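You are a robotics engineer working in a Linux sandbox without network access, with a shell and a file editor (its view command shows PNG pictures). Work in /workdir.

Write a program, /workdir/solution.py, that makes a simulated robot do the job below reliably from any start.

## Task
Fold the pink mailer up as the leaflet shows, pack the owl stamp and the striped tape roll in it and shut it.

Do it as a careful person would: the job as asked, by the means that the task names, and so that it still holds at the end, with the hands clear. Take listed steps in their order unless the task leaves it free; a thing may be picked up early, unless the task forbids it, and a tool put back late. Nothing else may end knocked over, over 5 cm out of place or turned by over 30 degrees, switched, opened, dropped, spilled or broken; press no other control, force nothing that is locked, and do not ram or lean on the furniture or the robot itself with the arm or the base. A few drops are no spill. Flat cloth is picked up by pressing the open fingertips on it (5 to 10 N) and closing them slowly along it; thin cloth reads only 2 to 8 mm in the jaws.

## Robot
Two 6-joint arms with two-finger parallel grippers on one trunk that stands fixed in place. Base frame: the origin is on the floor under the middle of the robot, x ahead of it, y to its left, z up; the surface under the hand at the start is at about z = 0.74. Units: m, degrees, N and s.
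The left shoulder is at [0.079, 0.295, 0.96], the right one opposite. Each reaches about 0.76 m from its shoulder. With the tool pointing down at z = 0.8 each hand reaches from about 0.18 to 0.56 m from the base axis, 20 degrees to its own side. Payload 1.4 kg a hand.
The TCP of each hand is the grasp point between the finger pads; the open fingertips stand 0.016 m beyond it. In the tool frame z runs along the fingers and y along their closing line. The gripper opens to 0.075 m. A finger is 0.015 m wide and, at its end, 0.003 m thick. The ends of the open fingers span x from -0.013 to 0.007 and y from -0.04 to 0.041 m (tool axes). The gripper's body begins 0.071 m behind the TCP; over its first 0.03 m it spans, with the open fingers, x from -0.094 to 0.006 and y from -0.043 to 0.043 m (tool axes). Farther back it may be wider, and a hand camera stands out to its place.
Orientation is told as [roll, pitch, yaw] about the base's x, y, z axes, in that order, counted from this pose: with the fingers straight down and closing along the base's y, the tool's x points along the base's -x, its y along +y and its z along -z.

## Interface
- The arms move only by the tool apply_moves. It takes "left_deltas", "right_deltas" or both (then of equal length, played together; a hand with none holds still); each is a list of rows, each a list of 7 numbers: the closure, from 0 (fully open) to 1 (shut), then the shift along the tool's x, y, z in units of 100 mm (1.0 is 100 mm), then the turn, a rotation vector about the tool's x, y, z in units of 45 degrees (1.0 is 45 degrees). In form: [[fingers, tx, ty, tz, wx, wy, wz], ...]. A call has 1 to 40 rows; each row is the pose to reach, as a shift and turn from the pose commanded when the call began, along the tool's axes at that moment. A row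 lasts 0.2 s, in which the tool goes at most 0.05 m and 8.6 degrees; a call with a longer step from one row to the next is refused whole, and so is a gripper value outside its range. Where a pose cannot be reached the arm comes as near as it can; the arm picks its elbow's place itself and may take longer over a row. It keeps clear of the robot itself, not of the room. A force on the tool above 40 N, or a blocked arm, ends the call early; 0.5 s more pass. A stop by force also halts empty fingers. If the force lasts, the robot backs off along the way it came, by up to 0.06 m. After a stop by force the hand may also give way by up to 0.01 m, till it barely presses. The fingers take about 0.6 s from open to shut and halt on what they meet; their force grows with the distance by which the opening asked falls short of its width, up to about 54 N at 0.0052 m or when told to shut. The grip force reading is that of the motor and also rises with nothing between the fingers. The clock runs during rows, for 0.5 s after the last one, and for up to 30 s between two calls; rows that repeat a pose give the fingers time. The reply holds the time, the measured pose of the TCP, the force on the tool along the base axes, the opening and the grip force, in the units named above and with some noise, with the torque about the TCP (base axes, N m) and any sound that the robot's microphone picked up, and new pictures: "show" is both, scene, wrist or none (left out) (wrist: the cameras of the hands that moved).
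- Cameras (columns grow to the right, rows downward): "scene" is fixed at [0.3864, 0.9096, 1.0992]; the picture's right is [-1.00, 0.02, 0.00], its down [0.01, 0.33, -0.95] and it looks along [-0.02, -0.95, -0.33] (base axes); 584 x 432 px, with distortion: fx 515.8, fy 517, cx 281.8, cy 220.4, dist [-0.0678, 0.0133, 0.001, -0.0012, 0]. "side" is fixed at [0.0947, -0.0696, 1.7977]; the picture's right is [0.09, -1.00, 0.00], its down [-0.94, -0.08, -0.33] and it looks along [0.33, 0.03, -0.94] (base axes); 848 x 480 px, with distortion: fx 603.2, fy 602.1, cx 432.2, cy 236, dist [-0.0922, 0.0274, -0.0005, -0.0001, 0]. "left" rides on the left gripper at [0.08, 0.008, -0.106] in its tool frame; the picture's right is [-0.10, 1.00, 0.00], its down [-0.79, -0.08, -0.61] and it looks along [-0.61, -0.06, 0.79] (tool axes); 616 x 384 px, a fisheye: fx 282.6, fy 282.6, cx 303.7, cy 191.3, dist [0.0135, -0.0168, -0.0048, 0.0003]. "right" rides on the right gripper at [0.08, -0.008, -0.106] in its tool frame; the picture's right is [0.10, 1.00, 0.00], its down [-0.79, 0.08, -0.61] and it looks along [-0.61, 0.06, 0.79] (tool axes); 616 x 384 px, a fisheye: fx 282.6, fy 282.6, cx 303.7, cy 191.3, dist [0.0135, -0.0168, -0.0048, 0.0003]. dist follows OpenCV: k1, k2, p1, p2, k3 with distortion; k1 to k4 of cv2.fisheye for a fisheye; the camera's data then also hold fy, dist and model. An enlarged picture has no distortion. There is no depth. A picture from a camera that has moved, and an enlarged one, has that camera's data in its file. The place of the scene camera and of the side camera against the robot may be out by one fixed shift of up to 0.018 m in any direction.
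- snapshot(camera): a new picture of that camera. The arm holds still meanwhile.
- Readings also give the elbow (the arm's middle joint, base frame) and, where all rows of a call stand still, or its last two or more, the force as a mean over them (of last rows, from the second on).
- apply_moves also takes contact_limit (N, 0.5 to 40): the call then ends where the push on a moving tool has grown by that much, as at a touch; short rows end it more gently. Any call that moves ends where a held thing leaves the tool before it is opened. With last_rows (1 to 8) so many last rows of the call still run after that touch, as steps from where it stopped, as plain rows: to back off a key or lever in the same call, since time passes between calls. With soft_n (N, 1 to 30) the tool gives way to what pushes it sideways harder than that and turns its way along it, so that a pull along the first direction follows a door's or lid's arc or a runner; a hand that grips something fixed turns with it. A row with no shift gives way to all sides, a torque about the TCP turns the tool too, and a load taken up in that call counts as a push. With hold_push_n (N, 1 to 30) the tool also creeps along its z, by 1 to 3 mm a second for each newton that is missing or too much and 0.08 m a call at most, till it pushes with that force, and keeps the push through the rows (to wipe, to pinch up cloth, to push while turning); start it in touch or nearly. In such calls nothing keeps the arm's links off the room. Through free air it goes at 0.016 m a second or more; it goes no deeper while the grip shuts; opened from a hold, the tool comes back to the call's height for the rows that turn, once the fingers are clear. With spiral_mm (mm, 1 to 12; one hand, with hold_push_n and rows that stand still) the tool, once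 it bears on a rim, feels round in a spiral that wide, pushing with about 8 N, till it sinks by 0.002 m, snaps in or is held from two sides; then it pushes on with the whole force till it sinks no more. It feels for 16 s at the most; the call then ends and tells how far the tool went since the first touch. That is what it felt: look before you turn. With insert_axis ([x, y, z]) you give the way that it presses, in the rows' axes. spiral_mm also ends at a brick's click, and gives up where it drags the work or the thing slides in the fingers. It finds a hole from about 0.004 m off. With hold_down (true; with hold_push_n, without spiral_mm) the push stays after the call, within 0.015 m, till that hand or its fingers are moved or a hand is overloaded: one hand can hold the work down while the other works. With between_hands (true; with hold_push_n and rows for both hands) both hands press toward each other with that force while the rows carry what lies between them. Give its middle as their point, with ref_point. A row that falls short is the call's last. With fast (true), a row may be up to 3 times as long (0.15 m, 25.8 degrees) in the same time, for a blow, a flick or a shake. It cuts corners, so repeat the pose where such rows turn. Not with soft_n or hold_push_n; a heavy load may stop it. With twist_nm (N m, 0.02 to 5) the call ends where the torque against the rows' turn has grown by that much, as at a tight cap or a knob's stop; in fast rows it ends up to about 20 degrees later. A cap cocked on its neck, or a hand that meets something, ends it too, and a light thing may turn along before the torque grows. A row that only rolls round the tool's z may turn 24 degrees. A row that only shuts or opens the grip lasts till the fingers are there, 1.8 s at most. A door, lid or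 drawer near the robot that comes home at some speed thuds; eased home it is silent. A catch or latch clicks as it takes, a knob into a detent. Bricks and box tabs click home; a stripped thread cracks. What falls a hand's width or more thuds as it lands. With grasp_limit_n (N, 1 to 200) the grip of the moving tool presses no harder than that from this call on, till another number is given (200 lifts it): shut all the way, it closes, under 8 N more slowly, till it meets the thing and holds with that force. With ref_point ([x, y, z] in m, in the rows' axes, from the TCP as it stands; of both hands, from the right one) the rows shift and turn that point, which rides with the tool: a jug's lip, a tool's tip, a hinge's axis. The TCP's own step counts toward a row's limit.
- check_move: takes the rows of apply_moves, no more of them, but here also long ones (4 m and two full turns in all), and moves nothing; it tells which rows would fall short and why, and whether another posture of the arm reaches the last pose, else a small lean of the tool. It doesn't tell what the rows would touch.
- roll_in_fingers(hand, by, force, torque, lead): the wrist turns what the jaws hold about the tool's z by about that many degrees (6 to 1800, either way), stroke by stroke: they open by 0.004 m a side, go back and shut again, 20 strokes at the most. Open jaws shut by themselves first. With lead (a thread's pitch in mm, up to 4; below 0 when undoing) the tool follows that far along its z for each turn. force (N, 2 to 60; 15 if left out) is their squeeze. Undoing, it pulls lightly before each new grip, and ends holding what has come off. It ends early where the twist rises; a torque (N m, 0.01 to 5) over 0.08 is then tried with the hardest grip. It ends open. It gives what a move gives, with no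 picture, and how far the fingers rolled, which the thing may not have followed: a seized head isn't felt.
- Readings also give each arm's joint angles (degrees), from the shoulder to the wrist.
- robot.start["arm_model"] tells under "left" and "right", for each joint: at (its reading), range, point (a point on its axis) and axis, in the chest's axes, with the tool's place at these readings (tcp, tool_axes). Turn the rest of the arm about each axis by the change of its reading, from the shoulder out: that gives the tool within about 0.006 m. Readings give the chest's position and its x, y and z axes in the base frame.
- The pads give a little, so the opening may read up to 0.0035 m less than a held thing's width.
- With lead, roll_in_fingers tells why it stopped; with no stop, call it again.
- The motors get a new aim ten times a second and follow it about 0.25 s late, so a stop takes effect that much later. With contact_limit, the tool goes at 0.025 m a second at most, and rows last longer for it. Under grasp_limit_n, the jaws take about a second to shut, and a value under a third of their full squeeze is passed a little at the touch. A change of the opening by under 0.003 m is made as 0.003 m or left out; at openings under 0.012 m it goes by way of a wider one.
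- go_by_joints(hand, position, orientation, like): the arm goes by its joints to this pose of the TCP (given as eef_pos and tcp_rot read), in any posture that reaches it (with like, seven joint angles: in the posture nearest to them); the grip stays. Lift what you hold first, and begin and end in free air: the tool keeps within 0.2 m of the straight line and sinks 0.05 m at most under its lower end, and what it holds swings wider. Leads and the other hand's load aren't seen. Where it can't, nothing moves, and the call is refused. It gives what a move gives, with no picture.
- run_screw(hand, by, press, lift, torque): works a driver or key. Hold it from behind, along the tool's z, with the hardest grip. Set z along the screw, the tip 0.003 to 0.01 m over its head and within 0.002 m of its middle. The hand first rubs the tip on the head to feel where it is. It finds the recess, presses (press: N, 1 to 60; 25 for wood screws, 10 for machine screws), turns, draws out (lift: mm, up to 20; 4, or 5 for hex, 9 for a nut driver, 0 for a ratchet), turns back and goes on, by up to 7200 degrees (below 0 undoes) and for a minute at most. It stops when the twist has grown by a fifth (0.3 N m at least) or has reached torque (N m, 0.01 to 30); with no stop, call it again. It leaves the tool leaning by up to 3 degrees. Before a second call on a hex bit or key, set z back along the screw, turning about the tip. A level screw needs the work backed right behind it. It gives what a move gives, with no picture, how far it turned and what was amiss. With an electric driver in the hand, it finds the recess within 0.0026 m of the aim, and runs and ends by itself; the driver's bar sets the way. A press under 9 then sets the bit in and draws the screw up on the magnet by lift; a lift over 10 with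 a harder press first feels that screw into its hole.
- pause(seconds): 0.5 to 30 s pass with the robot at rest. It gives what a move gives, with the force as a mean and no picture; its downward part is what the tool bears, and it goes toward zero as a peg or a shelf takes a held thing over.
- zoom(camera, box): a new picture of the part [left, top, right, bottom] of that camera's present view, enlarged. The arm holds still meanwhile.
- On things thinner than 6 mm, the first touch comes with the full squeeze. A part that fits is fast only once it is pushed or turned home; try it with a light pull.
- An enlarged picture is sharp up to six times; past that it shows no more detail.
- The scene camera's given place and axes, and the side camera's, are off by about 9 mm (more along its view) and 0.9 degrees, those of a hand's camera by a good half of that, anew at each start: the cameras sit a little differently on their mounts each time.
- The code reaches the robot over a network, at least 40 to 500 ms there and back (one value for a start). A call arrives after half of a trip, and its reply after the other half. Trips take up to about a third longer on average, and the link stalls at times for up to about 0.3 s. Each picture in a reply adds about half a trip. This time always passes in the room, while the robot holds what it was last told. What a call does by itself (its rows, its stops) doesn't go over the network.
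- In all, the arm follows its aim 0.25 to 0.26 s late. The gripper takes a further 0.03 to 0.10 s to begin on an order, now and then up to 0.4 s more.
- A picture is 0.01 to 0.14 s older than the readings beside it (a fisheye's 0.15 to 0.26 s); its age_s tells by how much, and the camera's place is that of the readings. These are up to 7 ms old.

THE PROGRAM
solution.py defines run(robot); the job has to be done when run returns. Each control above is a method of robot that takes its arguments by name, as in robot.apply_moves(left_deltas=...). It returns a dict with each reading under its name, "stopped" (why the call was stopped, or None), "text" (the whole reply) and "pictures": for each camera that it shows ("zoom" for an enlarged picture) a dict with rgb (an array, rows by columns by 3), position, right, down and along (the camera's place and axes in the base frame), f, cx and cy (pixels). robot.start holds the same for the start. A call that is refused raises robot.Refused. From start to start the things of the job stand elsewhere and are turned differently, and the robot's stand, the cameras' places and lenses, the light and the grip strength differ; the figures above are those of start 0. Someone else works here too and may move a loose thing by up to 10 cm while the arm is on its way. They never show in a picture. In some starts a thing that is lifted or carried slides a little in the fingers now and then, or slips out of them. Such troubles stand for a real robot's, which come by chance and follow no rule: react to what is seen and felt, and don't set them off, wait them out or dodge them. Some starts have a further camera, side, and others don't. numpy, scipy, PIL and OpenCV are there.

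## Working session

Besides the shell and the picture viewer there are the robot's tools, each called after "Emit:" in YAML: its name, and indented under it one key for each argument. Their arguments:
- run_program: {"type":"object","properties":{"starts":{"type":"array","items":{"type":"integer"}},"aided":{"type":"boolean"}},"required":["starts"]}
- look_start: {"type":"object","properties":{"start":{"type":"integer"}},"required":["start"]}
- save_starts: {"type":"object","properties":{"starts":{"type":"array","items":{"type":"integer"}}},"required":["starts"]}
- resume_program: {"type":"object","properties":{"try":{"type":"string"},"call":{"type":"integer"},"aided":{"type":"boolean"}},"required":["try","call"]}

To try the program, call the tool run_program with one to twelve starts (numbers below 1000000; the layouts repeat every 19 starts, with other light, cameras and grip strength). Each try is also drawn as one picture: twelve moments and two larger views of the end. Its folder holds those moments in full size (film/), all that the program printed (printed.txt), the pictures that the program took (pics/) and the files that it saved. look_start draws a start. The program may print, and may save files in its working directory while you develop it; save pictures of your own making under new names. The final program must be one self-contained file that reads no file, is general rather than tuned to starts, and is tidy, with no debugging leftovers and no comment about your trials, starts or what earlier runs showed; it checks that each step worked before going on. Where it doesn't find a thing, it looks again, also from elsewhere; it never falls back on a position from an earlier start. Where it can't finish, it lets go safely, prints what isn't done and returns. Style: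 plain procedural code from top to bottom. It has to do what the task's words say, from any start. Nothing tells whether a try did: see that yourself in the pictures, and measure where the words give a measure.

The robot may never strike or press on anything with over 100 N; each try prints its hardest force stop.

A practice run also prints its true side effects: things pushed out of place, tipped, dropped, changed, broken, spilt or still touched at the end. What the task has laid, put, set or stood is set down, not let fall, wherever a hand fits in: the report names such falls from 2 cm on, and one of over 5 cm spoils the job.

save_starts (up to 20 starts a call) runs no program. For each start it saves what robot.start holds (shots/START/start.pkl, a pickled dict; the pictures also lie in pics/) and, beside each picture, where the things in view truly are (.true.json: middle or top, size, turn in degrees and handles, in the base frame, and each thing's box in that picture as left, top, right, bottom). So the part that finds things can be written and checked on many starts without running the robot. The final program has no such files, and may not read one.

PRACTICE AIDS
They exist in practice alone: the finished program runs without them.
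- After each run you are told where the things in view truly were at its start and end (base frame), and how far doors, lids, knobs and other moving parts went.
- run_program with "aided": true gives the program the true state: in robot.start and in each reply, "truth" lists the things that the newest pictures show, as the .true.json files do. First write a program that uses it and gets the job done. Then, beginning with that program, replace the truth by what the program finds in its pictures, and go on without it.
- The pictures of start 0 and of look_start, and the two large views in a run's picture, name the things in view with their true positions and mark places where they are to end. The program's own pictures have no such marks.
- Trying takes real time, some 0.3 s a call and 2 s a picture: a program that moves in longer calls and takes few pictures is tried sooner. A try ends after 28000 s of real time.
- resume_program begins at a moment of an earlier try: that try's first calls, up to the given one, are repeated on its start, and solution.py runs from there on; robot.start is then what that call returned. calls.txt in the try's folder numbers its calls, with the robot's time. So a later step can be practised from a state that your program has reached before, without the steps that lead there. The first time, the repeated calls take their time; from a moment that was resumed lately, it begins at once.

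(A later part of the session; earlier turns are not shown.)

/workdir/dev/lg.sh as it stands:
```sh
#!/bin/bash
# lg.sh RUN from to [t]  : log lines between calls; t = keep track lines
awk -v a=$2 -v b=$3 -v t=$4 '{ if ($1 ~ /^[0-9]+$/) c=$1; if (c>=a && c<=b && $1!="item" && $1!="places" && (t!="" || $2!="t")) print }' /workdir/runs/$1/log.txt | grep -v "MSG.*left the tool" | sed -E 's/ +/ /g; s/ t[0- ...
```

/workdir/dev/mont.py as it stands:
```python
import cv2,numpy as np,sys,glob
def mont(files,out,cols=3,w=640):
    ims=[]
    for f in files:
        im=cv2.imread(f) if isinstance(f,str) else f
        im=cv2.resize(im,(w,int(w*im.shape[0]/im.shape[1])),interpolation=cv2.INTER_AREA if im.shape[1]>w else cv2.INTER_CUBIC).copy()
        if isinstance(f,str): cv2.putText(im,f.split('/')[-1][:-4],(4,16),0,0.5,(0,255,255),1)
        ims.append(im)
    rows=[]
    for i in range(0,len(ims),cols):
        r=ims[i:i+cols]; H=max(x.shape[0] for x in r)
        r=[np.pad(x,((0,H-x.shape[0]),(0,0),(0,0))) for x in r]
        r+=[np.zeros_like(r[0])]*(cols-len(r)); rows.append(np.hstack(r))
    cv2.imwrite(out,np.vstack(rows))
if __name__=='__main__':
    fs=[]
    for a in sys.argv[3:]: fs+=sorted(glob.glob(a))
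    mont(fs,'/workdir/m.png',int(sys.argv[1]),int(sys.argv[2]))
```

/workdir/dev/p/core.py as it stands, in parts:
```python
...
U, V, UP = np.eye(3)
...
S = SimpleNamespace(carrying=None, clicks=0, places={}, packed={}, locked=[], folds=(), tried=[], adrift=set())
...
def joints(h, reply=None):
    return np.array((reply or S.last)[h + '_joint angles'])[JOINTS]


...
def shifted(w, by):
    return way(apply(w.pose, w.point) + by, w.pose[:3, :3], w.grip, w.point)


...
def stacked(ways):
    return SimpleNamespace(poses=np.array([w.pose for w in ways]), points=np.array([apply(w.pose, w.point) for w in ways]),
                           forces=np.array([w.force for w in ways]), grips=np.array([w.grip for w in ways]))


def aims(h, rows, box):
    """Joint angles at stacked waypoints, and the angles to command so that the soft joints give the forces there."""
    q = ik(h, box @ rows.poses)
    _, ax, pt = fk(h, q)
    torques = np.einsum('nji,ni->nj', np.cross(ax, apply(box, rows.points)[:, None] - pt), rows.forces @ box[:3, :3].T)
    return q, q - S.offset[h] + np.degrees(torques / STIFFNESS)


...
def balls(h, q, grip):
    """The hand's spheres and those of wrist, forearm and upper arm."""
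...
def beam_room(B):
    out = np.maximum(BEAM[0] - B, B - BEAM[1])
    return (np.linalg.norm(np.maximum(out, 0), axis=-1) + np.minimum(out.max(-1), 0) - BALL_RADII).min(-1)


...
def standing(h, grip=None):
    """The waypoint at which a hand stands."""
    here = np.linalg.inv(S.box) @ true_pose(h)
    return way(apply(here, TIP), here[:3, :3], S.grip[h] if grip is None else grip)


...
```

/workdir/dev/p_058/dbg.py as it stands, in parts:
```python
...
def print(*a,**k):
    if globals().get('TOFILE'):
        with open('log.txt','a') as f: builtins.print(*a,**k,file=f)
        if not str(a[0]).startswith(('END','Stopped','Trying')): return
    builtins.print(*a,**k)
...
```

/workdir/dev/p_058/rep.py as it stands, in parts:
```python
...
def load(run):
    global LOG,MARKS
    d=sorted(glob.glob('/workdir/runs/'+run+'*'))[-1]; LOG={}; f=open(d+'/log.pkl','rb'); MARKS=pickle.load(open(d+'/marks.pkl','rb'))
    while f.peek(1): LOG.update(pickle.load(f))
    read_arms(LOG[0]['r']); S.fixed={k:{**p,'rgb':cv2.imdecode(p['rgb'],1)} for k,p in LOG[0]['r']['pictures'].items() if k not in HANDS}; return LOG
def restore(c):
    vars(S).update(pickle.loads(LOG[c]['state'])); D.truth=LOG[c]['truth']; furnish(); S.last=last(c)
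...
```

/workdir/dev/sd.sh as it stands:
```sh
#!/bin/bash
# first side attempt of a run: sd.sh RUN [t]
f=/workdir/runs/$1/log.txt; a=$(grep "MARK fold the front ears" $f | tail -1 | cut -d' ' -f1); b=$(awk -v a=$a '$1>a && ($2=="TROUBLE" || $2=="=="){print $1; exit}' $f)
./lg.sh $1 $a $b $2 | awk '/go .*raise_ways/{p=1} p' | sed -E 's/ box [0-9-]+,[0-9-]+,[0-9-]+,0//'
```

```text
Trying again to lock the sides: a pose is out of reach
Trying again to lock the sides: the tab has not clicked
Trying again to lock the sides: the tab has not clicked
Trying again to lock the sides: the tab has not clicked
END cpu140 ['fold the front ears in'] troubles 5

start 64: the program ran to its end; ended at 1457 s after 783 calls; force stops 0; side effects: none; picture: runs/059_start64/film.png
truly, at the start (base frame, m): pink mailer middle [0.35, 0.21, 0.741], turned -52.0 degrees; owl stamp middle [0.375, -0.127, 0.753], turned -54.0 degrees; pink mailer inside top [0.354, 0.212, 0.743], turned -52.0 degrees; striped tape roll middle [0.446, -0.085, 0.753], turned 121.0 degrees; pink mailer left back ear middle [0.349, 0.345, 0.741], turned to 0.0 degrees (shut 90.0, open 0.0); pink mailer back wall middle [0.416, 0.26, 0.741], turned to -0.0 degrees (shut 90.0, open 0.0); pink mailer left outer wall middle [0.277, 0.305, 0.741], turned to -0.0 degrees (shut 90.0, open 0.0); pink mailer left wall top middle [0.256, 0.332, 0.741], turned to -0.0 degrees (shut 90.0, open 0.0); pink mailer left lid wing middle [0.419, 0.389, 0.741], turned to 0.0 degrees (shut 90.0, open 0.0); pink mailer lid middle [0.481, 0.31, 0.741], turned to -0.0 degrees (shut 90.0, open 0.0); pink mailer left inner wall middle [0.235, 0.359, 0.741], turned to -0.0 degrees (shut 90.0, open 0.0);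 pink mailer left front ear middle [0.22, 0.245, 0.741], turned to -0.0 degrees (shut 90.0, open 0.0); order tray middle [0.41, -0.107, 0.744], turned -59.0 degrees; pink mailer right front ear middle [0.351, 0.075, 0.741], turned to -0.0 degrees (shut 90.0, open 0.0); pink mailer front wall middle [0.285, 0.159, 0.741], turned to 0.0 degrees (shut 90.0, open 0.0); pink mailer right back ear middle [0.481, 0.174, 0.741], turned to 0.0 degrees (shut 90.0, open 0.0)
truly, at the end (base frame, m): pink mailer middle [0.339, 0.115, 0.741], turned -98.0 degrees; pink mailer inside top [0.343, 0.114, 0.743], turned -98.0 degrees; striped tape roll middle [0.346, 0.153, 0.752], turned -127.0 degrees; pink mailer left wall top middle [0.352, 0.199, 0.805], turned to 89.5 degrees (shut 90.0, open 0.0); pink mailer left front ear middle [0.323, 0.203, 0.772], turned to 89.4 degrees (shut 90.0, open 0.0); pink mailer left outer wall middle [0.353, 0.202, 0.773], turned to 89.6 degrees (shut 90.0, open 0.0); pink mailer left lid wing middle [0.352, 0.19, 0.779], turned to 92.2 degrees (shut 90.0, open 0.0); pink mailer left inner wall middle [0.351, 0.195, 0.774], turned to 89.9 degrees (shut 90.0, open 0.0); pink mailer left back ear middle [0.38, 0.195, 0.771], turned to 89.5 degrees (shut 90.0, open 0.0)
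truly, parts that move: pink mailer left back ear turns from 90 (shut) to 0 (open) degrees: 0 at the start, 0 to 165.8 on the way, 89.5 at the end; pink mailer back wall turns from 90 (shut) to 0 (open) degrees: -0 at the start, -0.2 to 91.2 on the way, 91.2 at the end; pink mailer left outer wall turns from 90 (shut) to 0 (open) degrees: -0 at the start, -0.2 to 90.5 on the way, 89.6 at the end; pink mailer left wall top turns from 90 (shut) to 0 (open) degrees: -0 at the start, -0.5 to 98.8 on the way, 89.5 at the end; pink mailer left lid wing turns from 90 (shut) to 0 (open) degrees: 0 at the start, 0 to 172 on the way, 92.2 at the end; pink mailer lid turns from 90 (shut) to 0 (open) degrees: -0 at the start, -2.6 to 91.4 on the way, 91.4 at the end; pink mailer left inner wall turns from 90 (shut) to 0 (open) degrees: -0 at the start, -0.4 to 103.5 on the way, 89.9 at the end; pink mailer left front ear turns from 90 (shut) to 0 (open) degrees: -0 at the start, -31.3 to 172 on the way, 89.4 at the end
Trying again to fold the tuck flap: the right hand is held up
Trying again to shut the lid: the left hand is held up
END cpu132 ['shut the lid'] troubles 2

start 68: the program ran to its end; ended at 1579 s after 774 calls; force stops 0; side effects: none; picture: runs/059_start68/film.png
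truly, at the start (base frame, m): pink mailer middle [0.326, 0.053, 0.741], turned -104.0 degrees; owl stamp middle [0.543, -0.182, 0.753], turned 129.0 degrees; pink mailer inside top [0.33, 0.052, 0.743], turned -104.0 degrees; striped tape roll middle [0.475, -0.227, 0.753], turned -56.0 degrees; pink mailer front wall middle [0.246, 0.073, 0.741], turned to 0.0 degrees (shut 90.0, open 0.0); pink mailer left front ear middle [0.274, 0.177, 0.741], turned to -0.0 degrees (shut 90.0, open 0.0); pink mailer right front ear middle [0.22, -0.031, 0.741], turned to -0.0 degrees (shut 90.0, open 0.0); pink mailer left outer wall middle [0.356, 0.169, 0.741], turned to -0.0 degrees (shut 90.0, open 0.0); pink mailer right outer wall middle [0.296, -0.064, 0.741], turned to -0.0 degrees (shut 90.0, open 0.0); pink mailer back wall middle [0.406, 0.032, 0.741], turned to -0.0 degrees (shut 90.0, open 0.0); pink mailer left wall top middle [0.364, 0.203, 0.741], turned to -0.0 degrees (shut 90.0, open 0.0); pink mailer right wall top middle [0.287, -0.097, 0.741], turned to -0.0 degrees (shut 90.0, open 0.0); pink mailer left back ear middle [0.432, 0.136, 0.741], turned to 0.0 degrees (shut 90.0, open 0.0); pink mailer right back ear middle [0.378, -0.072, 0.741], turned to 0.0 degrees (shut 90.0, open 0.0); pink mailer left inner wall middle [0.373, 0.235, 0.741], turned to -0.0 degrees (shut 90.0, open 0.0); pink mailer right inner wall middle [0.279, -0.13, 0.741], turned to -0.0 degrees (shut 90.0, open 0.0)
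truly, at the end (base frame, m): pink mailer middle [0.398, 0.135, 0.741], turned -94.0 degrees; owl stamp middle [0.395, 0.158, 0.752], turned 176.0 degrees; pink mailer inside top [0.402, 0.134, 0.743], turned -94.0 degrees; striped tape roll middle [0.394, 0.104, 0.752], turned 12.0 degrees; pink mailer tuck flap middle [0.343, 0.138, 0.872], turned to 23.8 degrees (shut 90.0, open 0.0); pink mailer left lid wing middle [0.4, 0.21, 0.817], turned to 94.4 degrees (shut 90.0, open 0.0); pink mailer left wall top middle [0.404, 0.22, 0.805], turned to 84.9 degrees (shut 90.0, open 0.0); pink mailer left outer wall middle [0.404, 0.223, 0.773], turned to 89.6 degrees (shut 90.0, open 0.0); pink mailer left inner wall middle [0.404, 0.216, 0.774], turned to 94.4 degrees (shut 90.0, open 0.0); pink mailer lid middle [0.409, 0.134, 0.835], turned to 51.2 degrees (shut 90.0, open 0.0)
truly, parts that move: pink mailer front wall turns from 90 (shut) to 0 (open) degrees: 0 at the start, 0 to 149.3 on the way, 89.9 at the end; pink mailer left front ear turns from 90 (shut) to 0 (open) degrees: -0 at the start, -37.9 to 172 on the way, 89.4 at the end; pink mailer right front ear turns from 90 (shut) to 0 (open) degrees: -0 at the start, -37.9 to 172 on the way, 89.4 at the end; pink mailer left outer wall turns from 90 (shut) to 0 (open) degrees: -0 at the start, -0.2 to 90.5 on the way, 89.6 at the end; pink mailer right outer wall turns from 90 (shut) to 0 (open) degrees: -0 at the start, -0.2 to 90.5 on the way, 89.6 at the end; pink mailer back wall turns from 90 (shut) to 0 (open) degrees: -0 at the start, -0.1 to 91.2 on the way, 91.2 at the end; pink mailer left wall top turns from 90 (shut) to 0 (open) degrees: -0 at the start, -0.9 to 86.4 on the way, 84.9 at the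 end; pink mailer right wall top turns from 90 (shut) to 0 (open) degrees: -0 at the start, -0.6 to 99.3 on the way, 91 at the end
Trying again to fold the tuck flap: the right hand is held up
END cpu107 ['shut the lid'] troubles 1

start 69: the program ran to its end; ended at 1039 s after 550 calls; force stops 0; side effects: none; picture: runs/059_start69/film.png
truly, at the start (base frame, m): pink mailer middle [0.329, 0.221, 0.741], turned -109.0 degrees; owl stamp middle [0.546, -0.062, 0.753], turned 155.0 degrees; pink mailer inside top [0.333, 0.22, 0.743], turned -109.0 degrees; striped tape roll middle [0.505, -0.133, 0.753], turned -30.0 degrees; pink mailer front wall middle [0.252, 0.249, 0.741], turned to 0.0 degrees (shut 90.0, open 0.0); pink mailer left front ear middle [0.288, 0.35, 0.741], turned to -0.0 degrees (shut 90.0, open 0.0); pink mailer left outer wall middle [0.369, 0.334, 0.741], turned to -0.0 degrees (shut 90.0, open 0.0); pink mailer back wall middle [0.408, 0.194, 0.741], turned to -0.0 degrees (shut 90.0, open 0.0); pink mailer left wall top middle [0.381, 0.367, 0.741], turned to -0.0 degrees (shut 90.0, open 0.0); pink mailer right front ear middle [0.217, 0.147, 0.741], turned to -0.0 degrees (shut 90.0, open 0.0); pink mailer left back ear middle [0.442, 0.295, 0.741], turned to 0.0 degrees (shut 90.0, open 0.0); pink mailer right outer wall middle [0.289, 0.108, 0.741], turned to -0.0 degrees (shut 90.0, open 0.0); pink mailer left inner wall middle [0.392, 0.399, 0.741], turned to -0.0 degrees (shut 90.0, open 0.0); pink mailer right inner wall middle [0.267, 0.043, 0.741], turned to -0.0 degrees (shut 90.0, open 0.0); pink mailer right back ear middle [0.371, 0.093, 0.741], turned to 0.0 degrees (shut 90.0, open 0.0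); pink mailer right wall top middle [0.278, 0.075, 0.741], turned to -0.0 degrees (shut 90.0, open 0.0)
truly, at the end (base frame, m): pink mailer middle [0.372, 0.103, 0.775], turned -100.0 degrees; owl stamp middle [0.546, -0.063, 0.753], turned 154.0 degrees; pink mailer inside top [0.376, 0.102, 0.773], turned -100.0 degrees; striped tape roll middle [0.505, -0.133, 0.753], turned -30.0 degrees; pink mailer left inner wall middle [0.448, 0.241, 0.835], turned to 3.6 degrees (shut 90.0, open 0.0); pink mailer left wall top middle [0.426, 0.229, 0.812], turned to 11.9 degrees (shut 90.0, open 0.0); pink mailer left front ear middle [0.383, 0.187, 0.817], turned to 91.6 degrees (shut 90.0, open 0.0); pink mailer left outer wall middle [0.406, 0.209, 0.792], turned to 47.1 degrees (shut 90.0, open 0.0); pink mailer front wall middle [0.352, 0.107, 0.832], turned to 87.9 degrees (shut 90.0, open 0.0)
truly, parts that move: pink mailer front wall turns from 90 (shut) to 0 (open) degrees: 0 at the start, 0 to 147.1 on the way, 87.9 at the end; pink mailer left front ear turns from 90 (shut) to 0 (open) degrees: -0 at the start, -27.9 to 172 on the way, 91.6 at the end; pink mailer left outer wall turns from 90 (shut) to 0 (open) degrees: -0 at the start, -0.2 to 90.4 on the way, 47.1 at the end; pink mailer back wall turns from 90 (shut) to 0 (open) degrees: -0 at the start, -0.1 to 87.5 on the way, 43.8 at the end; pink mailer left wall top turns from 90 (shut) to 0 (open) degrees: -0 at the start, -9.8 to 74.1 on the way, 11.9 at the end; pink mailer right front ear turns from 90 (shut) to 0 (open) degrees: -0 at the start, -27.9 to 172 on the way, 92.7 at the end; pink mailer left back ear turns from 90 (shut) to 0 (open) degrees: 0 at the start, 0 to 159 on the way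, 88.7 at the end; pink mailer right outer wall turns from 90 (shut) to 0 (open) degrees: -0 at the start, -0.2 to 10.2 on the way, 0.4 at the end
Trying again to lock the sides: the left hand is held up
Trying again to lock the sides: the left hand is held up
Trying again to lock the sides: the left hand is held up
Trying again to lock the sides: a move was cut short: stopped in row 7 (left hand): the arm was blocked; the commanded pose is now the measured one
Stopped: the mailer is not to be seen. Still to do: lock the sides, pack the stamp and the tape, fold the lid wings, fold the tuck flap, shut the lid.
END cpu108 ['fold the front ears in'] troubles 4

start 71: the program ran to its end; ended at 1423 s after 824 calls; force stops 0; side effects: mailer flap is still touched; picture: runs/059_start71/film.png
truly, at the start (base frame, m): pink mailer middle [0.441, 0.222, 0.741], turned -114.0 degrees; owl stamp middle [0.562, -0.187, 0.753], turned 65.0 degrees; pink mailer inside top [0.445, 0.22, 0.743], turned -114.0 degrees; striped tape roll middle [0.491, -0.146, 0.753], turned -120.0 degrees; pink mailer right front ear middle [0.324, 0.156, 0.741], turned to -0.0 degrees (shut 90.0, open 0.0); pink mailer right outer wall middle [0.393, 0.112, 0.741], turned to -0.0 degrees (shut 90.0, open 0.0); pink mailer right wall top middle [0.379, 0.08, 0.741], turned to -0.0 degrees (shut 90.0, open 0.0); pink mailer front wall middle [0.365, 0.255, 0.741], turned to 0.0 degrees (shut 90.0, open 0.0); pink mailer right inner wall middle [0.366, 0.048, 0.741], turned to -0.0 degrees (shut 90.0, open 0.0); pink mailer right back ear middle [0.473, 0.09, 0.741], turned to 0.0 degrees (shut 90.0, open 0.0); pink mailer left front ear middle [0.409, 0.353, 0.741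], turned to -0.0 degrees (shut 90.0, open 0.0); pink mailer back wall middle [0.517, 0.188, 0.741], turned to -0.0 degrees (shut 90.0, open 0.0); pink mailer left outer wall middle [0.489, 0.332, 0.741], turned to -0.0 degrees (shut 90.0, open 0.0); pink mailer right lid wing middle [0.552, 0.064, 0.741], turned to 0.0 degrees (shut 90.0, open 0.0); pink mailer left wall top middle [0.503, 0.364, 0.741], turned to -0.0 degrees (shut 90.0, open 0.0); pink mailer left back ear middle [0.559, 0.288, 0.741], turned to 0.0 degrees (shut 90.0, open 0.0)
truly, at the end (base frame, m): pink mailer middle [0.634, 0.033, 0.746], turned -109.0 degrees; owl stamp middle [0.614, 0.006, 0.756], turned 162.0 degrees; pink mailer inside top [0.637, 0.032, 0.748], turned -109.0 degrees; striped tape roll middle [0.627, 0.066, 0.755], turned -41.0 degrees; pink mailer tuck flap middle [0.576, 0.052, 0.879], turned to 32.1 degrees (shut 90.0, open 0.0); pink mailer right lid wing middle [0.601, -0.037, 0.826], turned to 91.9 degrees (shut 90.0, open 0.0); pink mailer lid middle [0.639, 0.031, 0.844], turned to 45.1 degrees (shut 90.0, open 0.0); pink mailer front wall middle [0.582, 0.05, 0.773], turned to 89.6 degrees (shut 90.0, open 0.0); pink mailer right wall top middle [0.601, -0.046, 0.809], turned to 88.8 degrees (shut 90.0, open 0.0); pink mailer right inner wall middle [0.605, -0.043, 0.778], turned to 90.5 degrees (shut 90.0, open 0.0); pink mailer right outer wall middle [0.603, -0.05, 0.777], turned to 89.6 degrees (shut 90.0, open 0.0); pink mailer left lid wing middle [0.65, 0.107, 0.826], turned to 92.9 degrees (shut 90.0, open 0.0); pink mailer left wall top middle [0.656, 0.115, 0.809], turned to 87.0 degrees (shut 90.0, open 0.0); pink mailer back wall middle [0.679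, 0.017, 0.782], turned to 91.2 degrees (shut 90.0, open 0.0); pink mailer left inner wall middle [0.657, 0.111, 0.778], turned to 92.3 degrees (shut 90.0, open 0.0); pink mailer left outer wall middle [0.659, 0.118, 0.777], turned to 89.6 degrees (shut 90.0, open 0.0)
truly, parts that move: pink mailer right front ear turns from 90 (shut) to 0 (open) degrees: -0 at the start, -33 to 172 on the way, 89.4 at the end; pink mailer right outer wall turns from 90 (shut) to 0 (open) degrees: -0 at the start, -0.2 to 90.5 on the way, 89.6 at the end; pink mailer right wall top turns from 90 (shut) to 0 (open) degrees: -0 at the start, -0.8 to 99.2 on the way, 88.8 at the end; pink mailer front wall turns from 90 (shut) to 0 (open) degrees: 0 at the start, 0 to 148.2 on the way, 89.6 at the end; pink mailer right inner wall turns from 90 (shut) to 0 (open) degrees: -0 at the start, -0 to 101.4 on the way, 90.5 at the end; pink mailer right back ear turns from 90 (shut) to 0 (open) degrees: 0 at the start, 0 to 170.5 on the way, 89.5 at the end; pink mailer left front ear turns from 90 (shut) to 0 (open) degrees: -0 at the start, -33 to 172 on the way, 89.5 at the end; pink mailer back wall turns from 90 (shut) to 0 (open) degrees: -0 at the start, -0.1 to 91.2 on the way, 91.2 at the end
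Trying again to fold the tuck flap: the right hand is held up
Trying again to fold the tuck flap: the right hand is held up
Trying again to fold the tuck flap: the right hand is held up
Trying again to fold the tuck flap: the right hand is held up
Trying again to fold the tuck flap: the left hand is held up
END cpu138 ['fold the tuck flap'] troubles 5

start 72: the program ran to its end; ended at 7 s after 6 calls; force stops 0; side effects: none; picture: runs/059_start72/film.png
truly, at the start (base frame, m): pink mailer middle [0.494, 0.222, 0.741], turned -68.0 degrees; owl stamp middle [0.476, -0.126, 0.753], turned -59.0 degrees; pink mailer inside top [0.498, 0.223, 0.743], turned -68.0 degrees; striped tape roll middle [0.55, -0.089, 0.753], turned 116.0 degrees; pink mailer left front ear middle [0.377, 0.29, 0.741], turned to -0.0 degrees (shut 90.0, open 0.0); pink mailer front wall middle [0.417, 0.19, 0.741], turned to 0.0 degrees (shut 90.0, open 0.0); pink mailer left outer wall middle [0.448, 0.333, 0.741], turned to -0.0 degrees (shut 90.0, open 0.0); pink mailer left wall top middle [0.435, 0.365, 0.741], turned to -0.0 degrees (shut 90.0, open 0.0); pink mailer right front ear middle [0.46, 0.091, 0.741], turned to -0.0 degrees (shut 90.0, open 0.0); order tray middle [0.512, -0.108, 0.744], turned -64.0 degrees; pink mailer left inner wall middle [0.422, 0.396, 0.741], turned to -0.0 degrees (shut 90.0, open 0.0); pink mailer left back ear middle [0.528, 0.352, 0.741], turned to 0.0 degrees (shut 90.0, open 0.0); pink mailer right outer wall middle [0.54, 0.111, 0.741], turned to -0.0 degrees (shut 90.0, open 0.0); pink mailer back wall middle [0.571, 0.253, 0.741], turned to -0.0 degrees (shut 90.0, open 0.0); pink mailer right wall top middle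 [0.553, 0.079, 0.741], turned to -0.0 degrees (shut 90.0, open 0.0); pink mailer right inner wall middle [0.566, 0.047, 0.741], turned to -0.0 degrees (shut 90.0, open 0.0)
truly, at the end (base frame, m): pink mailer middle [0.494, 0.222, 0.741], turned -68.0 degrees; owl stamp middle [0.476, -0.126, 0.753], turned -59.0 degrees; pink mailer inside top [0.498, 0.223, 0.743], turned -68.0 degrees; striped tape roll middle [0.55, -0.089, 0.753], turned 116.0 degrees; pink mailer left inner wall middle [0.422, 0.396, 0.741], turned to -0.0 degrees (shut 90.0, open 0.0); pink mailer left wall top middle [0.435, 0.365, 0.741], turned to -0.0 degrees (shut 90.0, open 0.0); pink mailer left front ear middle [0.377, 0.29, 0.741], turned to -0.0 degrees (shut 90.0, open 0.0); pink mailer left outer wall middle [0.448, 0.333, 0.741], turned to -0.0 degrees (shut 90.0, open 0.0)
truly, parts that move: pink mailer left front ear turns from 90 (shut) to 0 (open) degrees: -0 at the start, -0 to -0 on the way, -0 at the end; pink mailer front wall turns from 90 (shut) to 0 (open) degrees: 0 at the start, 0 to 0 on the way, 0 at the end; pink mailer left outer wall turns from 90 (shut) to 0 (open) degrees: -0 at the start, -0 to -0 on the way, -0 at the end; pink mailer left wall top turns from 90 (shut) to 0 (open) degrees: -0 at the start, -0 to -0 on the way, -0 at the end; pink mailer right front ear turns from 90 (shut) to 0 (open) degrees: -0 at the start, -0 to -0 on the way, -0 at the end; pink mailer left inner wall turns from 90 (shut) to 0 (open) degrees: -0 at the start, -0 to -0 on the way, -0 at the end; pink mailer left back ear turns from 90 (shut) to 0 (open) degrees: 0 at the start, 0 to 0 on the way, 0 at the end; pink mailer right outer wall turns from 90 (shut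) to 0 (open) degrees: -0 at the start, -0 to -0 on the way, -0 at the end
Stopped: no place to look from. Still to do: lift the back ears, fold the back ears, lift the front and side flaps, crease the back wall, fold the front wall up, fold the front ears in, lock the sides, pack the stamp and the tape, fold the lid wings, fold the tuck flap, shut the lid.
END cpu4 [] troubles 0

start 73: the program ran to its end; ended at 1310 s after 608 calls; force stops 0; side effects: mailer left front ear is still touched; mailer right back ear is still touched; mailer left roll is still touched; mailer right front ear is still touched; mailer left inner is still touched; picture: runs/059_start73/film.png
truly, at the start (base frame, m): pink mailer middle [0.31, 0.209, 0.741], turned -97.0 degrees; owl stamp middle [0.403, -0.103, 0.753], turned -65.0 degrees; pink mailer inside top [0.314, 0.209, 0.743], turned -97.0 degrees; striped tape roll middle [0.48, -0.075, 0.753], turned 110.0 degrees; pink mailer left back ear middle [0.404, 0.306, 0.741], turned to 0.0 degrees (shut 90.0, open 0.0); pink mailer back wall middle [0.393, 0.199, 0.741], turned to -0.0 degrees (shut 90.0, open 0.0); pink mailer left outer wall middle [0.325, 0.328, 0.741], turned to -0.0 degrees (shut 90.0, open 0.0); pink mailer right inner wall middle [0.288, 0.022, 0.741], turned to -0.0 degrees (shut 90.0, open 0.0); pink mailer left lid wing middle [0.486, 0.289, 0.741], turned to 0.0 degrees (shut 90.0, open 0.0); pink mailer left wall top middle [0.329, 0.363, 0.741], turned to -0.0 degrees (shut 90.0, open 0.0); order tray middle [0.44, -0.089, 0.744], turned -70.0 degrees; pink mailer lid middle [0.474, 0.19, 0.741], turned to -0.0 degrees (shut 90.0, open 0.0); pink mailer right wall top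 middle [0.292, 0.056, 0.741], turned to -0.0 degrees (shut 90.0, open 0.0); pink mailer left inner wall middle [0.333, 0.397, 0.741], turned to -0.0 degrees (shut 90.0, open 0.0); pink mailer left front ear middle [0.242, 0.326, 0.741], turned to -0.0 degrees (shut 90.0, open 0.0); pink mailer front wall middle [0.228, 0.219, 0.741], turned to 0.0 degrees (shut 90.0, open 0.0)
truly, at the end (base frame, m): pink mailer middle [0.4, 0.146, 0.741], turned -120.0 degrees; owl stamp middle [0.403, -0.103, 0.753], turned -65.0 degrees; pink mailer inside top [0.404, 0.144, 0.743], turned -120.0 degrees; striped tape roll middle [0.48, -0.075, 0.753], turned 110.0 degrees; pink mailer right back ear middle [0.381, 0.054, 0.772], turned to 81.0 degrees (shut 90.0, open 0.0); pink mailer left outer wall middle [0.452, 0.234, 0.77], turned to 63.9 degrees (shut 90.0, open 0.0); pink mailer left wall top middle [0.458, 0.245, 0.801], turned to 47.6 degrees (shut 90.0, open 0.0); pink mailer left front ear middle [0.418, 0.236, 0.773], turned to 85.7 degrees (shut 90.0, open 0.0); pink mailer left inner wall middle [0.446, 0.224, 0.825], turned to 26.2 degrees (shut 90.0, open 0.0); pink mailer right front ear middle [0.332, 0.092, 0.773], turned to 99.0 degrees (shut 90.0, open 0.0); pink mailer left back ear middle [0.469, 0.203, 0.772], turned to 91.9 degrees (shut 90.0, open 0.0); pink mailer right outer wall middle [0.34, 0.043, 0.742], turned to 0.2 degrees (shut 90.0, open 0.0); pink mailer right wall top middle [0.322, 0.012, 0.742], turned to -0.4 degrees (shut 90.0, open 0.0); pink mailer right lid wing middle [0.397, 0.032, 0.854], turned to 0.1 degrees (shut 90.0, open 0.0); pink mailer left lid wing middle [0.499, 0.204, 0.854], turned to 0.1 degrees (shut 90.0, open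 0.0); pink mailer back wall middle [0.446, 0.119, 0.773], turned to 88.1 degrees (shut 90.0, open 0.0)
truly, parts that move: pink mailer left back ear turns from 90 (shut) to 0 (open) degrees: 0 at the start, 0 to 164.7 on the way, 91.9 at the end; pink mailer back wall turns from 90 (shut) to 0 (open) degrees: -0 at the start, -0.1 to 88.6 on the way, 88.1 at the end; pink mailer left outer wall turns from 90 (shut) to 0 (open) degrees: -0 at the start, -0.1 to 90.5 on the way, 63.9 at the end; pink mailer right inner wall turns from 90 (shut) to 0 (open) degrees: -0 at the start, -0.6 to 43.7 on the way, 16.8 at the end; pink mailer left lid wing turns from 90 (shut) to 0 (open) degrees: 0 at the start, 0 to 0.3 on the way, 0.1 at the end; pink mailer left wall top turns from 90 (shut) to 0 (open) degrees: -0 at the start, -0.3 to 73.1 on the way, 47.6 at the end; pink mailer lid turns from 90 (shut) to 0 (open) degrees: -0 at the start, -0.4 to 0.2 on the way, -0.4 at the end; pink mailer right wall top turns from 90 (shut) to 0 (open) degrees: -0 at the start, -0.6 to 1.6 on the way, -0.4 at the end
Trying again to fold the front wall up: the right hand is held up
Trying again to fold the front wall up: the right hand is held up
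Trying again to lock the sides: the left hand is held up
Trying again to lock the sides: the left hand is held up
Trying again to lock the sides: the left hand is held up
END cpu138 ['fold the front ears in'] troubles 5

start 74: the program ran to its end; ended at 1258 s after 673 calls; force stops 0; side effects: mailer right side is still touched; mailer right inner is still touched; mailer left inner is still touched; picture: runs/059_start74/film.png
truly, at the start (base frame, m): pink mailer middle [0.25, 0.225, 0.741], turned -73.0 degrees; owl stamp middle [0.287, -0.067, 0.753], turned -93.0 degrees; pink mailer inside top [0.253, 0.226, 0.743], turned -73.0 degrees; striped tape roll middle [0.368, -0.078, 0.753], turned 82.0 degrees; pink mailer left back ear middle [0.295, 0.352, 0.741], turned to 0.0 degrees (shut 90.0, open 0.0); pink mailer left lid wing middle [0.376, 0.369, 0.741], turned to 0.0 degrees (shut 90.0, open 0.0); pink mailer back wall middle [0.329, 0.25, 0.741], turned to -0.0 degrees (shut 90.0, open 0.0); pink mailer left outer wall middle [0.214, 0.339, 0.741], turned to -0.0 degrees (shut 90.0, open 0.0); pink mailer lid middle [0.407, 0.274, 0.741], turned to -0.0 degrees (shut 90.0, open 0.0); pink mailer left wall top middle [0.203, 0.373, 0.741], turned to -0.0 degrees (shut 90.0, open 0.0); pink mailer left inner wall middle [0.193, 0.405, 0.741], turned to -0.0 degrees (shut 90.0, open 0.0); pink mailer tuck flap middle [0.481, 0.297, 0.741], turned to -0.0 degrees (shut 90.0, open 0.0); pink mailer left front ear middle [0.14, 0.303, 0.741], turned to -0.0 degrees (shut 90.0, open 0.0); pink mailer right back ear middle [0.36, 0.147, 0.741], turned to 0.0 degrees (shut 90.0, open 0.0); pink mailer right lid wing middle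 [0.436, 0.179, 0.741], turned to 0.0 degrees (shut 90.0, open 0.0); pink mailer front wall middle [0.171, 0.2, 0.741], turned to 0.0 degrees (shut 90.0, open 0.0)
truly, at the end (base frame, m): pink mailer middle [0.386, 0.147, 0.741], turned -84.0 degrees; owl stamp middle [0.287, -0.067, 0.753], turned -93.0 degrees; pink mailer inside top [0.39, 0.147, 0.743], turned -84.0 degrees; striped tape roll middle [0.368, -0.078, 0.753], turned 82.0 degrees; pink mailer left wall top middle [0.375, 0.248, 0.804], turned to 78.4 degrees (shut 90.0, open 0.0); pink mailer right wall top middle [0.395, 0.062, 0.804], turned to 92.4 degrees (shut 90.0, open 0.0); pink mailer right inner wall middle [0.395, 0.065, 0.774], turned to 88.0 degrees (shut 90.0, open 0.0); pink mailer right outer wall middle [0.395, 0.059, 0.773], turned to 89.6 degrees (shut 90.0, open 0.0); pink mailer right front ear middle [0.365, 0.059, 0.772], turned to 89.4 degrees (shut 90.0, open 0.0); pink mailer left inner wall middle [0.379, 0.214, 0.802], turned to 32.9 degrees (shut 90.0, open 0.0); pink mailer right back ear middle [0.425, 0.065, 0.772], turned to 89.4 degrees (shut 90.0, open 0.0); pink mailer left outer wall middle [0.376, 0.243, 0.772], turned to 75.2 degrees (shut 90.0, open 0.0); pink mailer left front ear middle [0.348, 0.228, 0.772], turned to 89.6 degrees (shut 90.0, open 0.0); pink mailer left back ear middle [0.407, 0.235, 0.772], turned to 88.9 degrees (shut 90.0, open 0.0); pink mailer left lid wing middle [0.432, 0.252, 0.854], turned to 0.1 degrees (shut 90.0, open 0.0); pink mailer right lid wing middle [0.453, 0.053, 0.854], turned to 0.1 degrees (shut 90.0, open 0.0)
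truly, parts that move: pink mailer left back ear turns from 90 (shut) to 0 (open) degrees: 0 at the start, 0 to 160.9 on the way, 88.9 at the end; pink mailer left lid wing turns from 90 (shut) to 0 (open) degrees: 0 at the start, 0 to 0.3 on the way, 0.1 at the end; pink mailer back wall turns from 90 (shut) to 0 (open) degrees: -0 at the start, -0.1 to 88 on the way, 87.5 at the end; pink mailer left outer wall turns from 90 (shut) to 0 (open) degrees: -0 at the start, -0.2 to 90.4 on the way, 75.2 at the end; pink mailer lid turns from 90 (shut) to 0 (open) degrees: -0 at the start, -0.2 to 0.3 on the way, -0.1 at the end; pink mailer left wall top turns from 90 (shut) to 0 (open) degrees: -0 at the start, -0.3 to 78.4 on the way, 78.4 at the end; pink mailer left inner wall turns from 90 (shut) to 0 (open) degrees: -0 at the start, -2.3 to 52.4 on the way, 32.9 at the end; pink mailer tuck flap turns from 90 (shut) to 0 (open) degrees: -0 at the start, -0 to -0 on the way, -0 at the end
Trying again to lock the sides: the right hand is held up
Trying again to lock the sides: the left hand is held up
Trying again to lock the sides: the left hand is held up
Trying again to lock the sides: the mailer is not to be seen
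Trying again to lock the sides: the left hand is held up
END cpu94 ['lock the sides'] troubles 5
```

```bash
cd /workdir/dev; for r in 57 61 63; do echo "--- $r"; W=200 ./sd.sh 059_start$r | tail -9; done
```

```text
--- 57
 MSG 424 ["right hand out of reach, approached as far as the arm can: row 8 (row 8: the arm would meet the robot's body; "]
 MSG 425 ["right hand out of reach, approached as far as the arm can: row 1 (row 1: the arm would meet the robot's body; "]
Trying again to lock the sides: a pose is out of reach
425 TROUBLE rfe=87.6 rbe=77.2
 MSG 428 ["right hand out of reach, approached as far as the arm can: row 1 (row 1: the arm would meet the robot's body; "]
 MSG 430 ["right hand out of reach, approached as far as the arm can: row 4 (row 4: the arm would meet the robot's body; "]
 MSG 431 ["right hand out of reach, approached as far as the arm can: row 1 (row 1: the arm would meet the robot's body; "]
 MSG 432 ["right hand out of reach, approached as far as the arm can: row 1 (row 1: the arm would meet the robot's body; "]
 MSG 433 ["right hand out of reach, approached as far as the arm can: row 1 (row 1: the arm would meet the robot's body; "]
--- 61
 go left room 50/17 cost 1 [12 21 120 39 80 90] press_ways [-0.083 -0.025 0.064] [0 1 0] 0.75 1 -10 15
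423 see l0.87/0.89 e[8 -4 -1] fw:94/90.6 lwt:88/82.7 liw:92/96.6 bw=86.3
426 hold l[-84.9 -25.8 64.7] F[0.7 -0.7 -15.3] o18.6 g0 lwt=85.7 liw=93.6
 MSG 429 ["right hand out of reach, approached as far as the arm can: row 9 (row 9: the arm would meet the robot's body; "]
 MSG 430 ["right hand out of reach, approached as far as the arm can: row 1 (row 1: the arm would meet the robot's body; "]
 MSG 431 ["right hand out of reach, approached as far as the arm can: row 1 (row 1: the arm would meet the robot's body; "]
Trying again to lock the sides: a pose is out of reach
431 TROUBLE
 MSG 434 ["right hand out of reach, approached as far as the arm can: row 1 (row 1: the arm would meet the robot's body; "]
--- 63
473 see l0.91/0.91 e[11 -6 -1] fw:91/88.1 lwt:87/80.2 liw:91/99 bw=88.2
476 hold l[-84.3 -25.4 64.6] F[0.5 -0.9 -14.6] o18.6 g0 lwt=91.6 liw=87.7
 MSG 479 ["right hand out of reach, approached as far as the arm can: row 8 (row 8: the arm would meet the robot's body; "]
 MSG 480 ["right hand out of reach, approached as far as the arm can: row 1 (row 1: the arm would meet the robot's body; "]
Trying again to lock the sides: a pose is out of reach
480 TROUBLE rfe=94.1
 MSG 484 ["right hand out of reach, approached as far as the arm can: row 5 (row 5: the arm would meet the robot's body; "]
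 MSG 485 ["right hand out of reach, approached as far as the arm can: row 1 (row 1: the arm would meet the robot's body; "]
 MSG 486 ["right hand out of reach, approached as far as the arm can: row 1 (row 1: the arm would meet the robot's body; "]
```

```bash
cd /workdir/dev/p; cat > /tmp/t.py <<'E'
exec(open('/workdir/dev/p/rep.py').read())
for run,c in (('059_start57',424),('059_start61',429),('059_start63',479)):
    load(run); k=max(x for x in LOG if x<c); restore(k); h='right'; S.trim[h]*=0
    print(run,k,joints(h),S.offset[h].round(1))
    free=standing(h,0.5)
    for share in (1,0.7,0.4,0):
        out=[free]+[shifted(free,-0.032*share*t*free.pose[:3,2]+0.03*z*UP) for t,z in ((0.35,0.1),(0.7,0.2),(0.85,0.6),(1,1))]
        q=aims(h,stacked(out),S.box)[1]
        print(' ',share,'true',(beam_room(balls(h,q+S.offset[h],0.5))*1000).round(),'told',(beam_room(balls(h,q,0.5))*1000).round(), 'cam',balls(h,q,0.5)[-1,32].round(3))
E
python3 /tmp/t.py
```

```text
059_start57 418 [68.6 53 80.3 38.1 150.9 75.3] [-1.3 0.4 1.7 -1.7 -0.4 5.3]
  1 true [45 34 23 19 15] told [33 22 12 8 4] cam [0.184 0.131 0.835]
  0.7 true [45 37 29 26 23] told [33 25 18 15 12] cam [0.192 0.129 0.83]
  0.4 true [45 40 35 33 31] told [33 28 24 22 20] cam [0.2 0.127 0.825]
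  0 true [45 44 44 42 42] told [33 32 32 31 31] cam [0.211 0.124 0.819]
059_start61 423 [58.4 33 132 -26.1 134.6 38.8] [-0.3 -0.4 0.2 -1.6 1.7 -0.7]
  1 true [44 31 20 15 11] told [38 26 14 8 4] cam [0.184 -0.017 0.819]
  0.7 true [44 35 26 22 19] told [38 29 20 15 12] cam [0.192 -0.017 0.814]
  0.4 true [44 38 33 29 27] told [38 32 27 22 20] cam [0.2 -0.017 0.809]
  0 true [44 42 41 39 38] told [38 37 36 32 31] cam [0.211 -0.016 0.803]
059_start63 473 [62.5 37 119.3 -4.9 144.1 49.8] [-1.8 -0.7 1.3 -1.9 0.6 5.1]
  1 true [46 34 23 18 14] told [35 23 11 5 1] cam [0.181 0.02 0.821]
  0.7 true [46 38 29 25 22] told [35 26 17 12 9] cam [0.189 0.018 0.816]
  0.4 true [46 41 36 32 30] told [35 29 24 19 18] cam [0.198 0.017 0.811]
  0 true [46 45 44 42 41] told [35 34 33 29 29] cam [0.209 0.016 0.804]
```

```bash
cd /workdir/dev; f=../runs/059_start58/log.txt; a=$(grep "MARK lock the sides" $f | tail -1 | cut -d' ' -f1); ./lg.sh 059_start58 $a 660 | tail -24 | cut -c1-200
```

```text
606 see l0.66/0.66 sc0.88/0.89 r0.73/0.71 e[-15 7 1] rwt:88/94.6 riw:92/84.7 box 379,142,-114,0
 go right room 27/21 cost 2 [9 30 120 18 80 -39] pick_ways owl stamp 180 -15
611 down r[339.8 189.4 15.5] F[0.1 0.2 -1.7] o62.1 g0 box 379,142,-114,0
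612 gripped r[341 188.2 13.3] F[0.1 0 -0.3] o41.7 g16 box 379,142,-114,0
 go right room 21/21 cost 7 [57 60 63 41 92 -11] put_ways owl stamp 0.028 0 1 -15 5
615 see r0.78/0.78 e[-15 7 1] rwt:88/94.6 riw:92/84.7 box 379,142,-114,0
619 above r[28.9 -5.1 98.2] F[0.2 -0.3 1.6] o41.7 g17 box 379,142,-114,0
622 set r[32 -1.6 13.3] F[-0.7 0.5 -4.3] o41.7 g16 box 379,142,-115,0
623 opened r[31.7 -1.6 15] F[-0.9 0.5 -4.8] o48.6 g0 box 377,142,-115,0
627 see r0.78/0.82 sc0.90/0.90 l0.94/0.94 e[-15 7 1] fw:93/89.2 rwt:88/94.6 riw:92/84.8 box 377,142,-115,0
630 see l0.93/0.93 e[-18 8 1] rwt:88/94.6 riw:92/84.8 box 378,142,-115,0 l=-0.8
630 == MARK pack the stamp and the tape cpu118 box 378,142,-115,0 fw=89.2 bw=89.4 lfe=89.4 lbe=89.4 low=89.6 lwt=90.6 liw=88.7 rfe=89.4 rbe=89.4 row=89.6 rwt=94.6 riw=84.
 go right room 30/26 cost 3 [17 32 121 -1 102 22] pick_ways tape roll 280 -30
639 down r[269.7 225.7 11.7] F[0 0.5 -1] o67.7 g0 box 378,142,-115,0
640 gripped r[270.1 225.6 10.3] F[0 0 -0.1] o46.1 g16 box 378,142,-115,0
 go right room 26/26 cost 14 [57 59 69 22 90 -10] put_ways tape roll -0.028 0 1 -30 5
643 see r0.76/0.76 e[-15 7 1] rwt:88/94.6 riw:92/84.8 box 378,142,-115,0
645 above r[-28.8 -4.8 99.5] F[-0.2 0 -0.5] o46.1 g17 box 378,142,-115,0
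648 set r[-23.8 -0.1 14.6] F[-2 0.6 -5.4] o46.1 g16 box 376,143,-115,0
 MSG 649 ["right hand out of reach, approached as far as the arm can: row 1 (row 1: the arm can't take that pose from thi"]
650 opened r[-26.3 1.3 17.5] F[-2.1 0.6 -5.8] o52.7 g0 box 376,143,-115,2
654 see r?0.03/0.00 sc?0.25/0.04 l?0.49/0.07 e[-0 14 1] rwt:88/94.1 riw:92/85.2 box 363,135,-115,2 fw=88.5 bw=88.9 rwt=94.1
Trying again to pack the stamp and the tape: the mailer is not to be seen
654 TROUBLE box 363,135,-115,2
```

```bash
cd /workdir/runs/059_start58; grep "MSG 649" log.txt | cut -c1-300; ls v06[45]*; python3 /workdir/dev/mont.py 3 520 v0643_right.jpg v0654_*.jpg film/11*.png
```

```text
   MSG 649 ["right hand out of reach, approached as far as the arm can: row 1 (row 1: the arm can't take that pose from thi"]
v0643_right.jpg
v0654_left.jpg
v0654_right.jpg
v0654_scene.jpg
```

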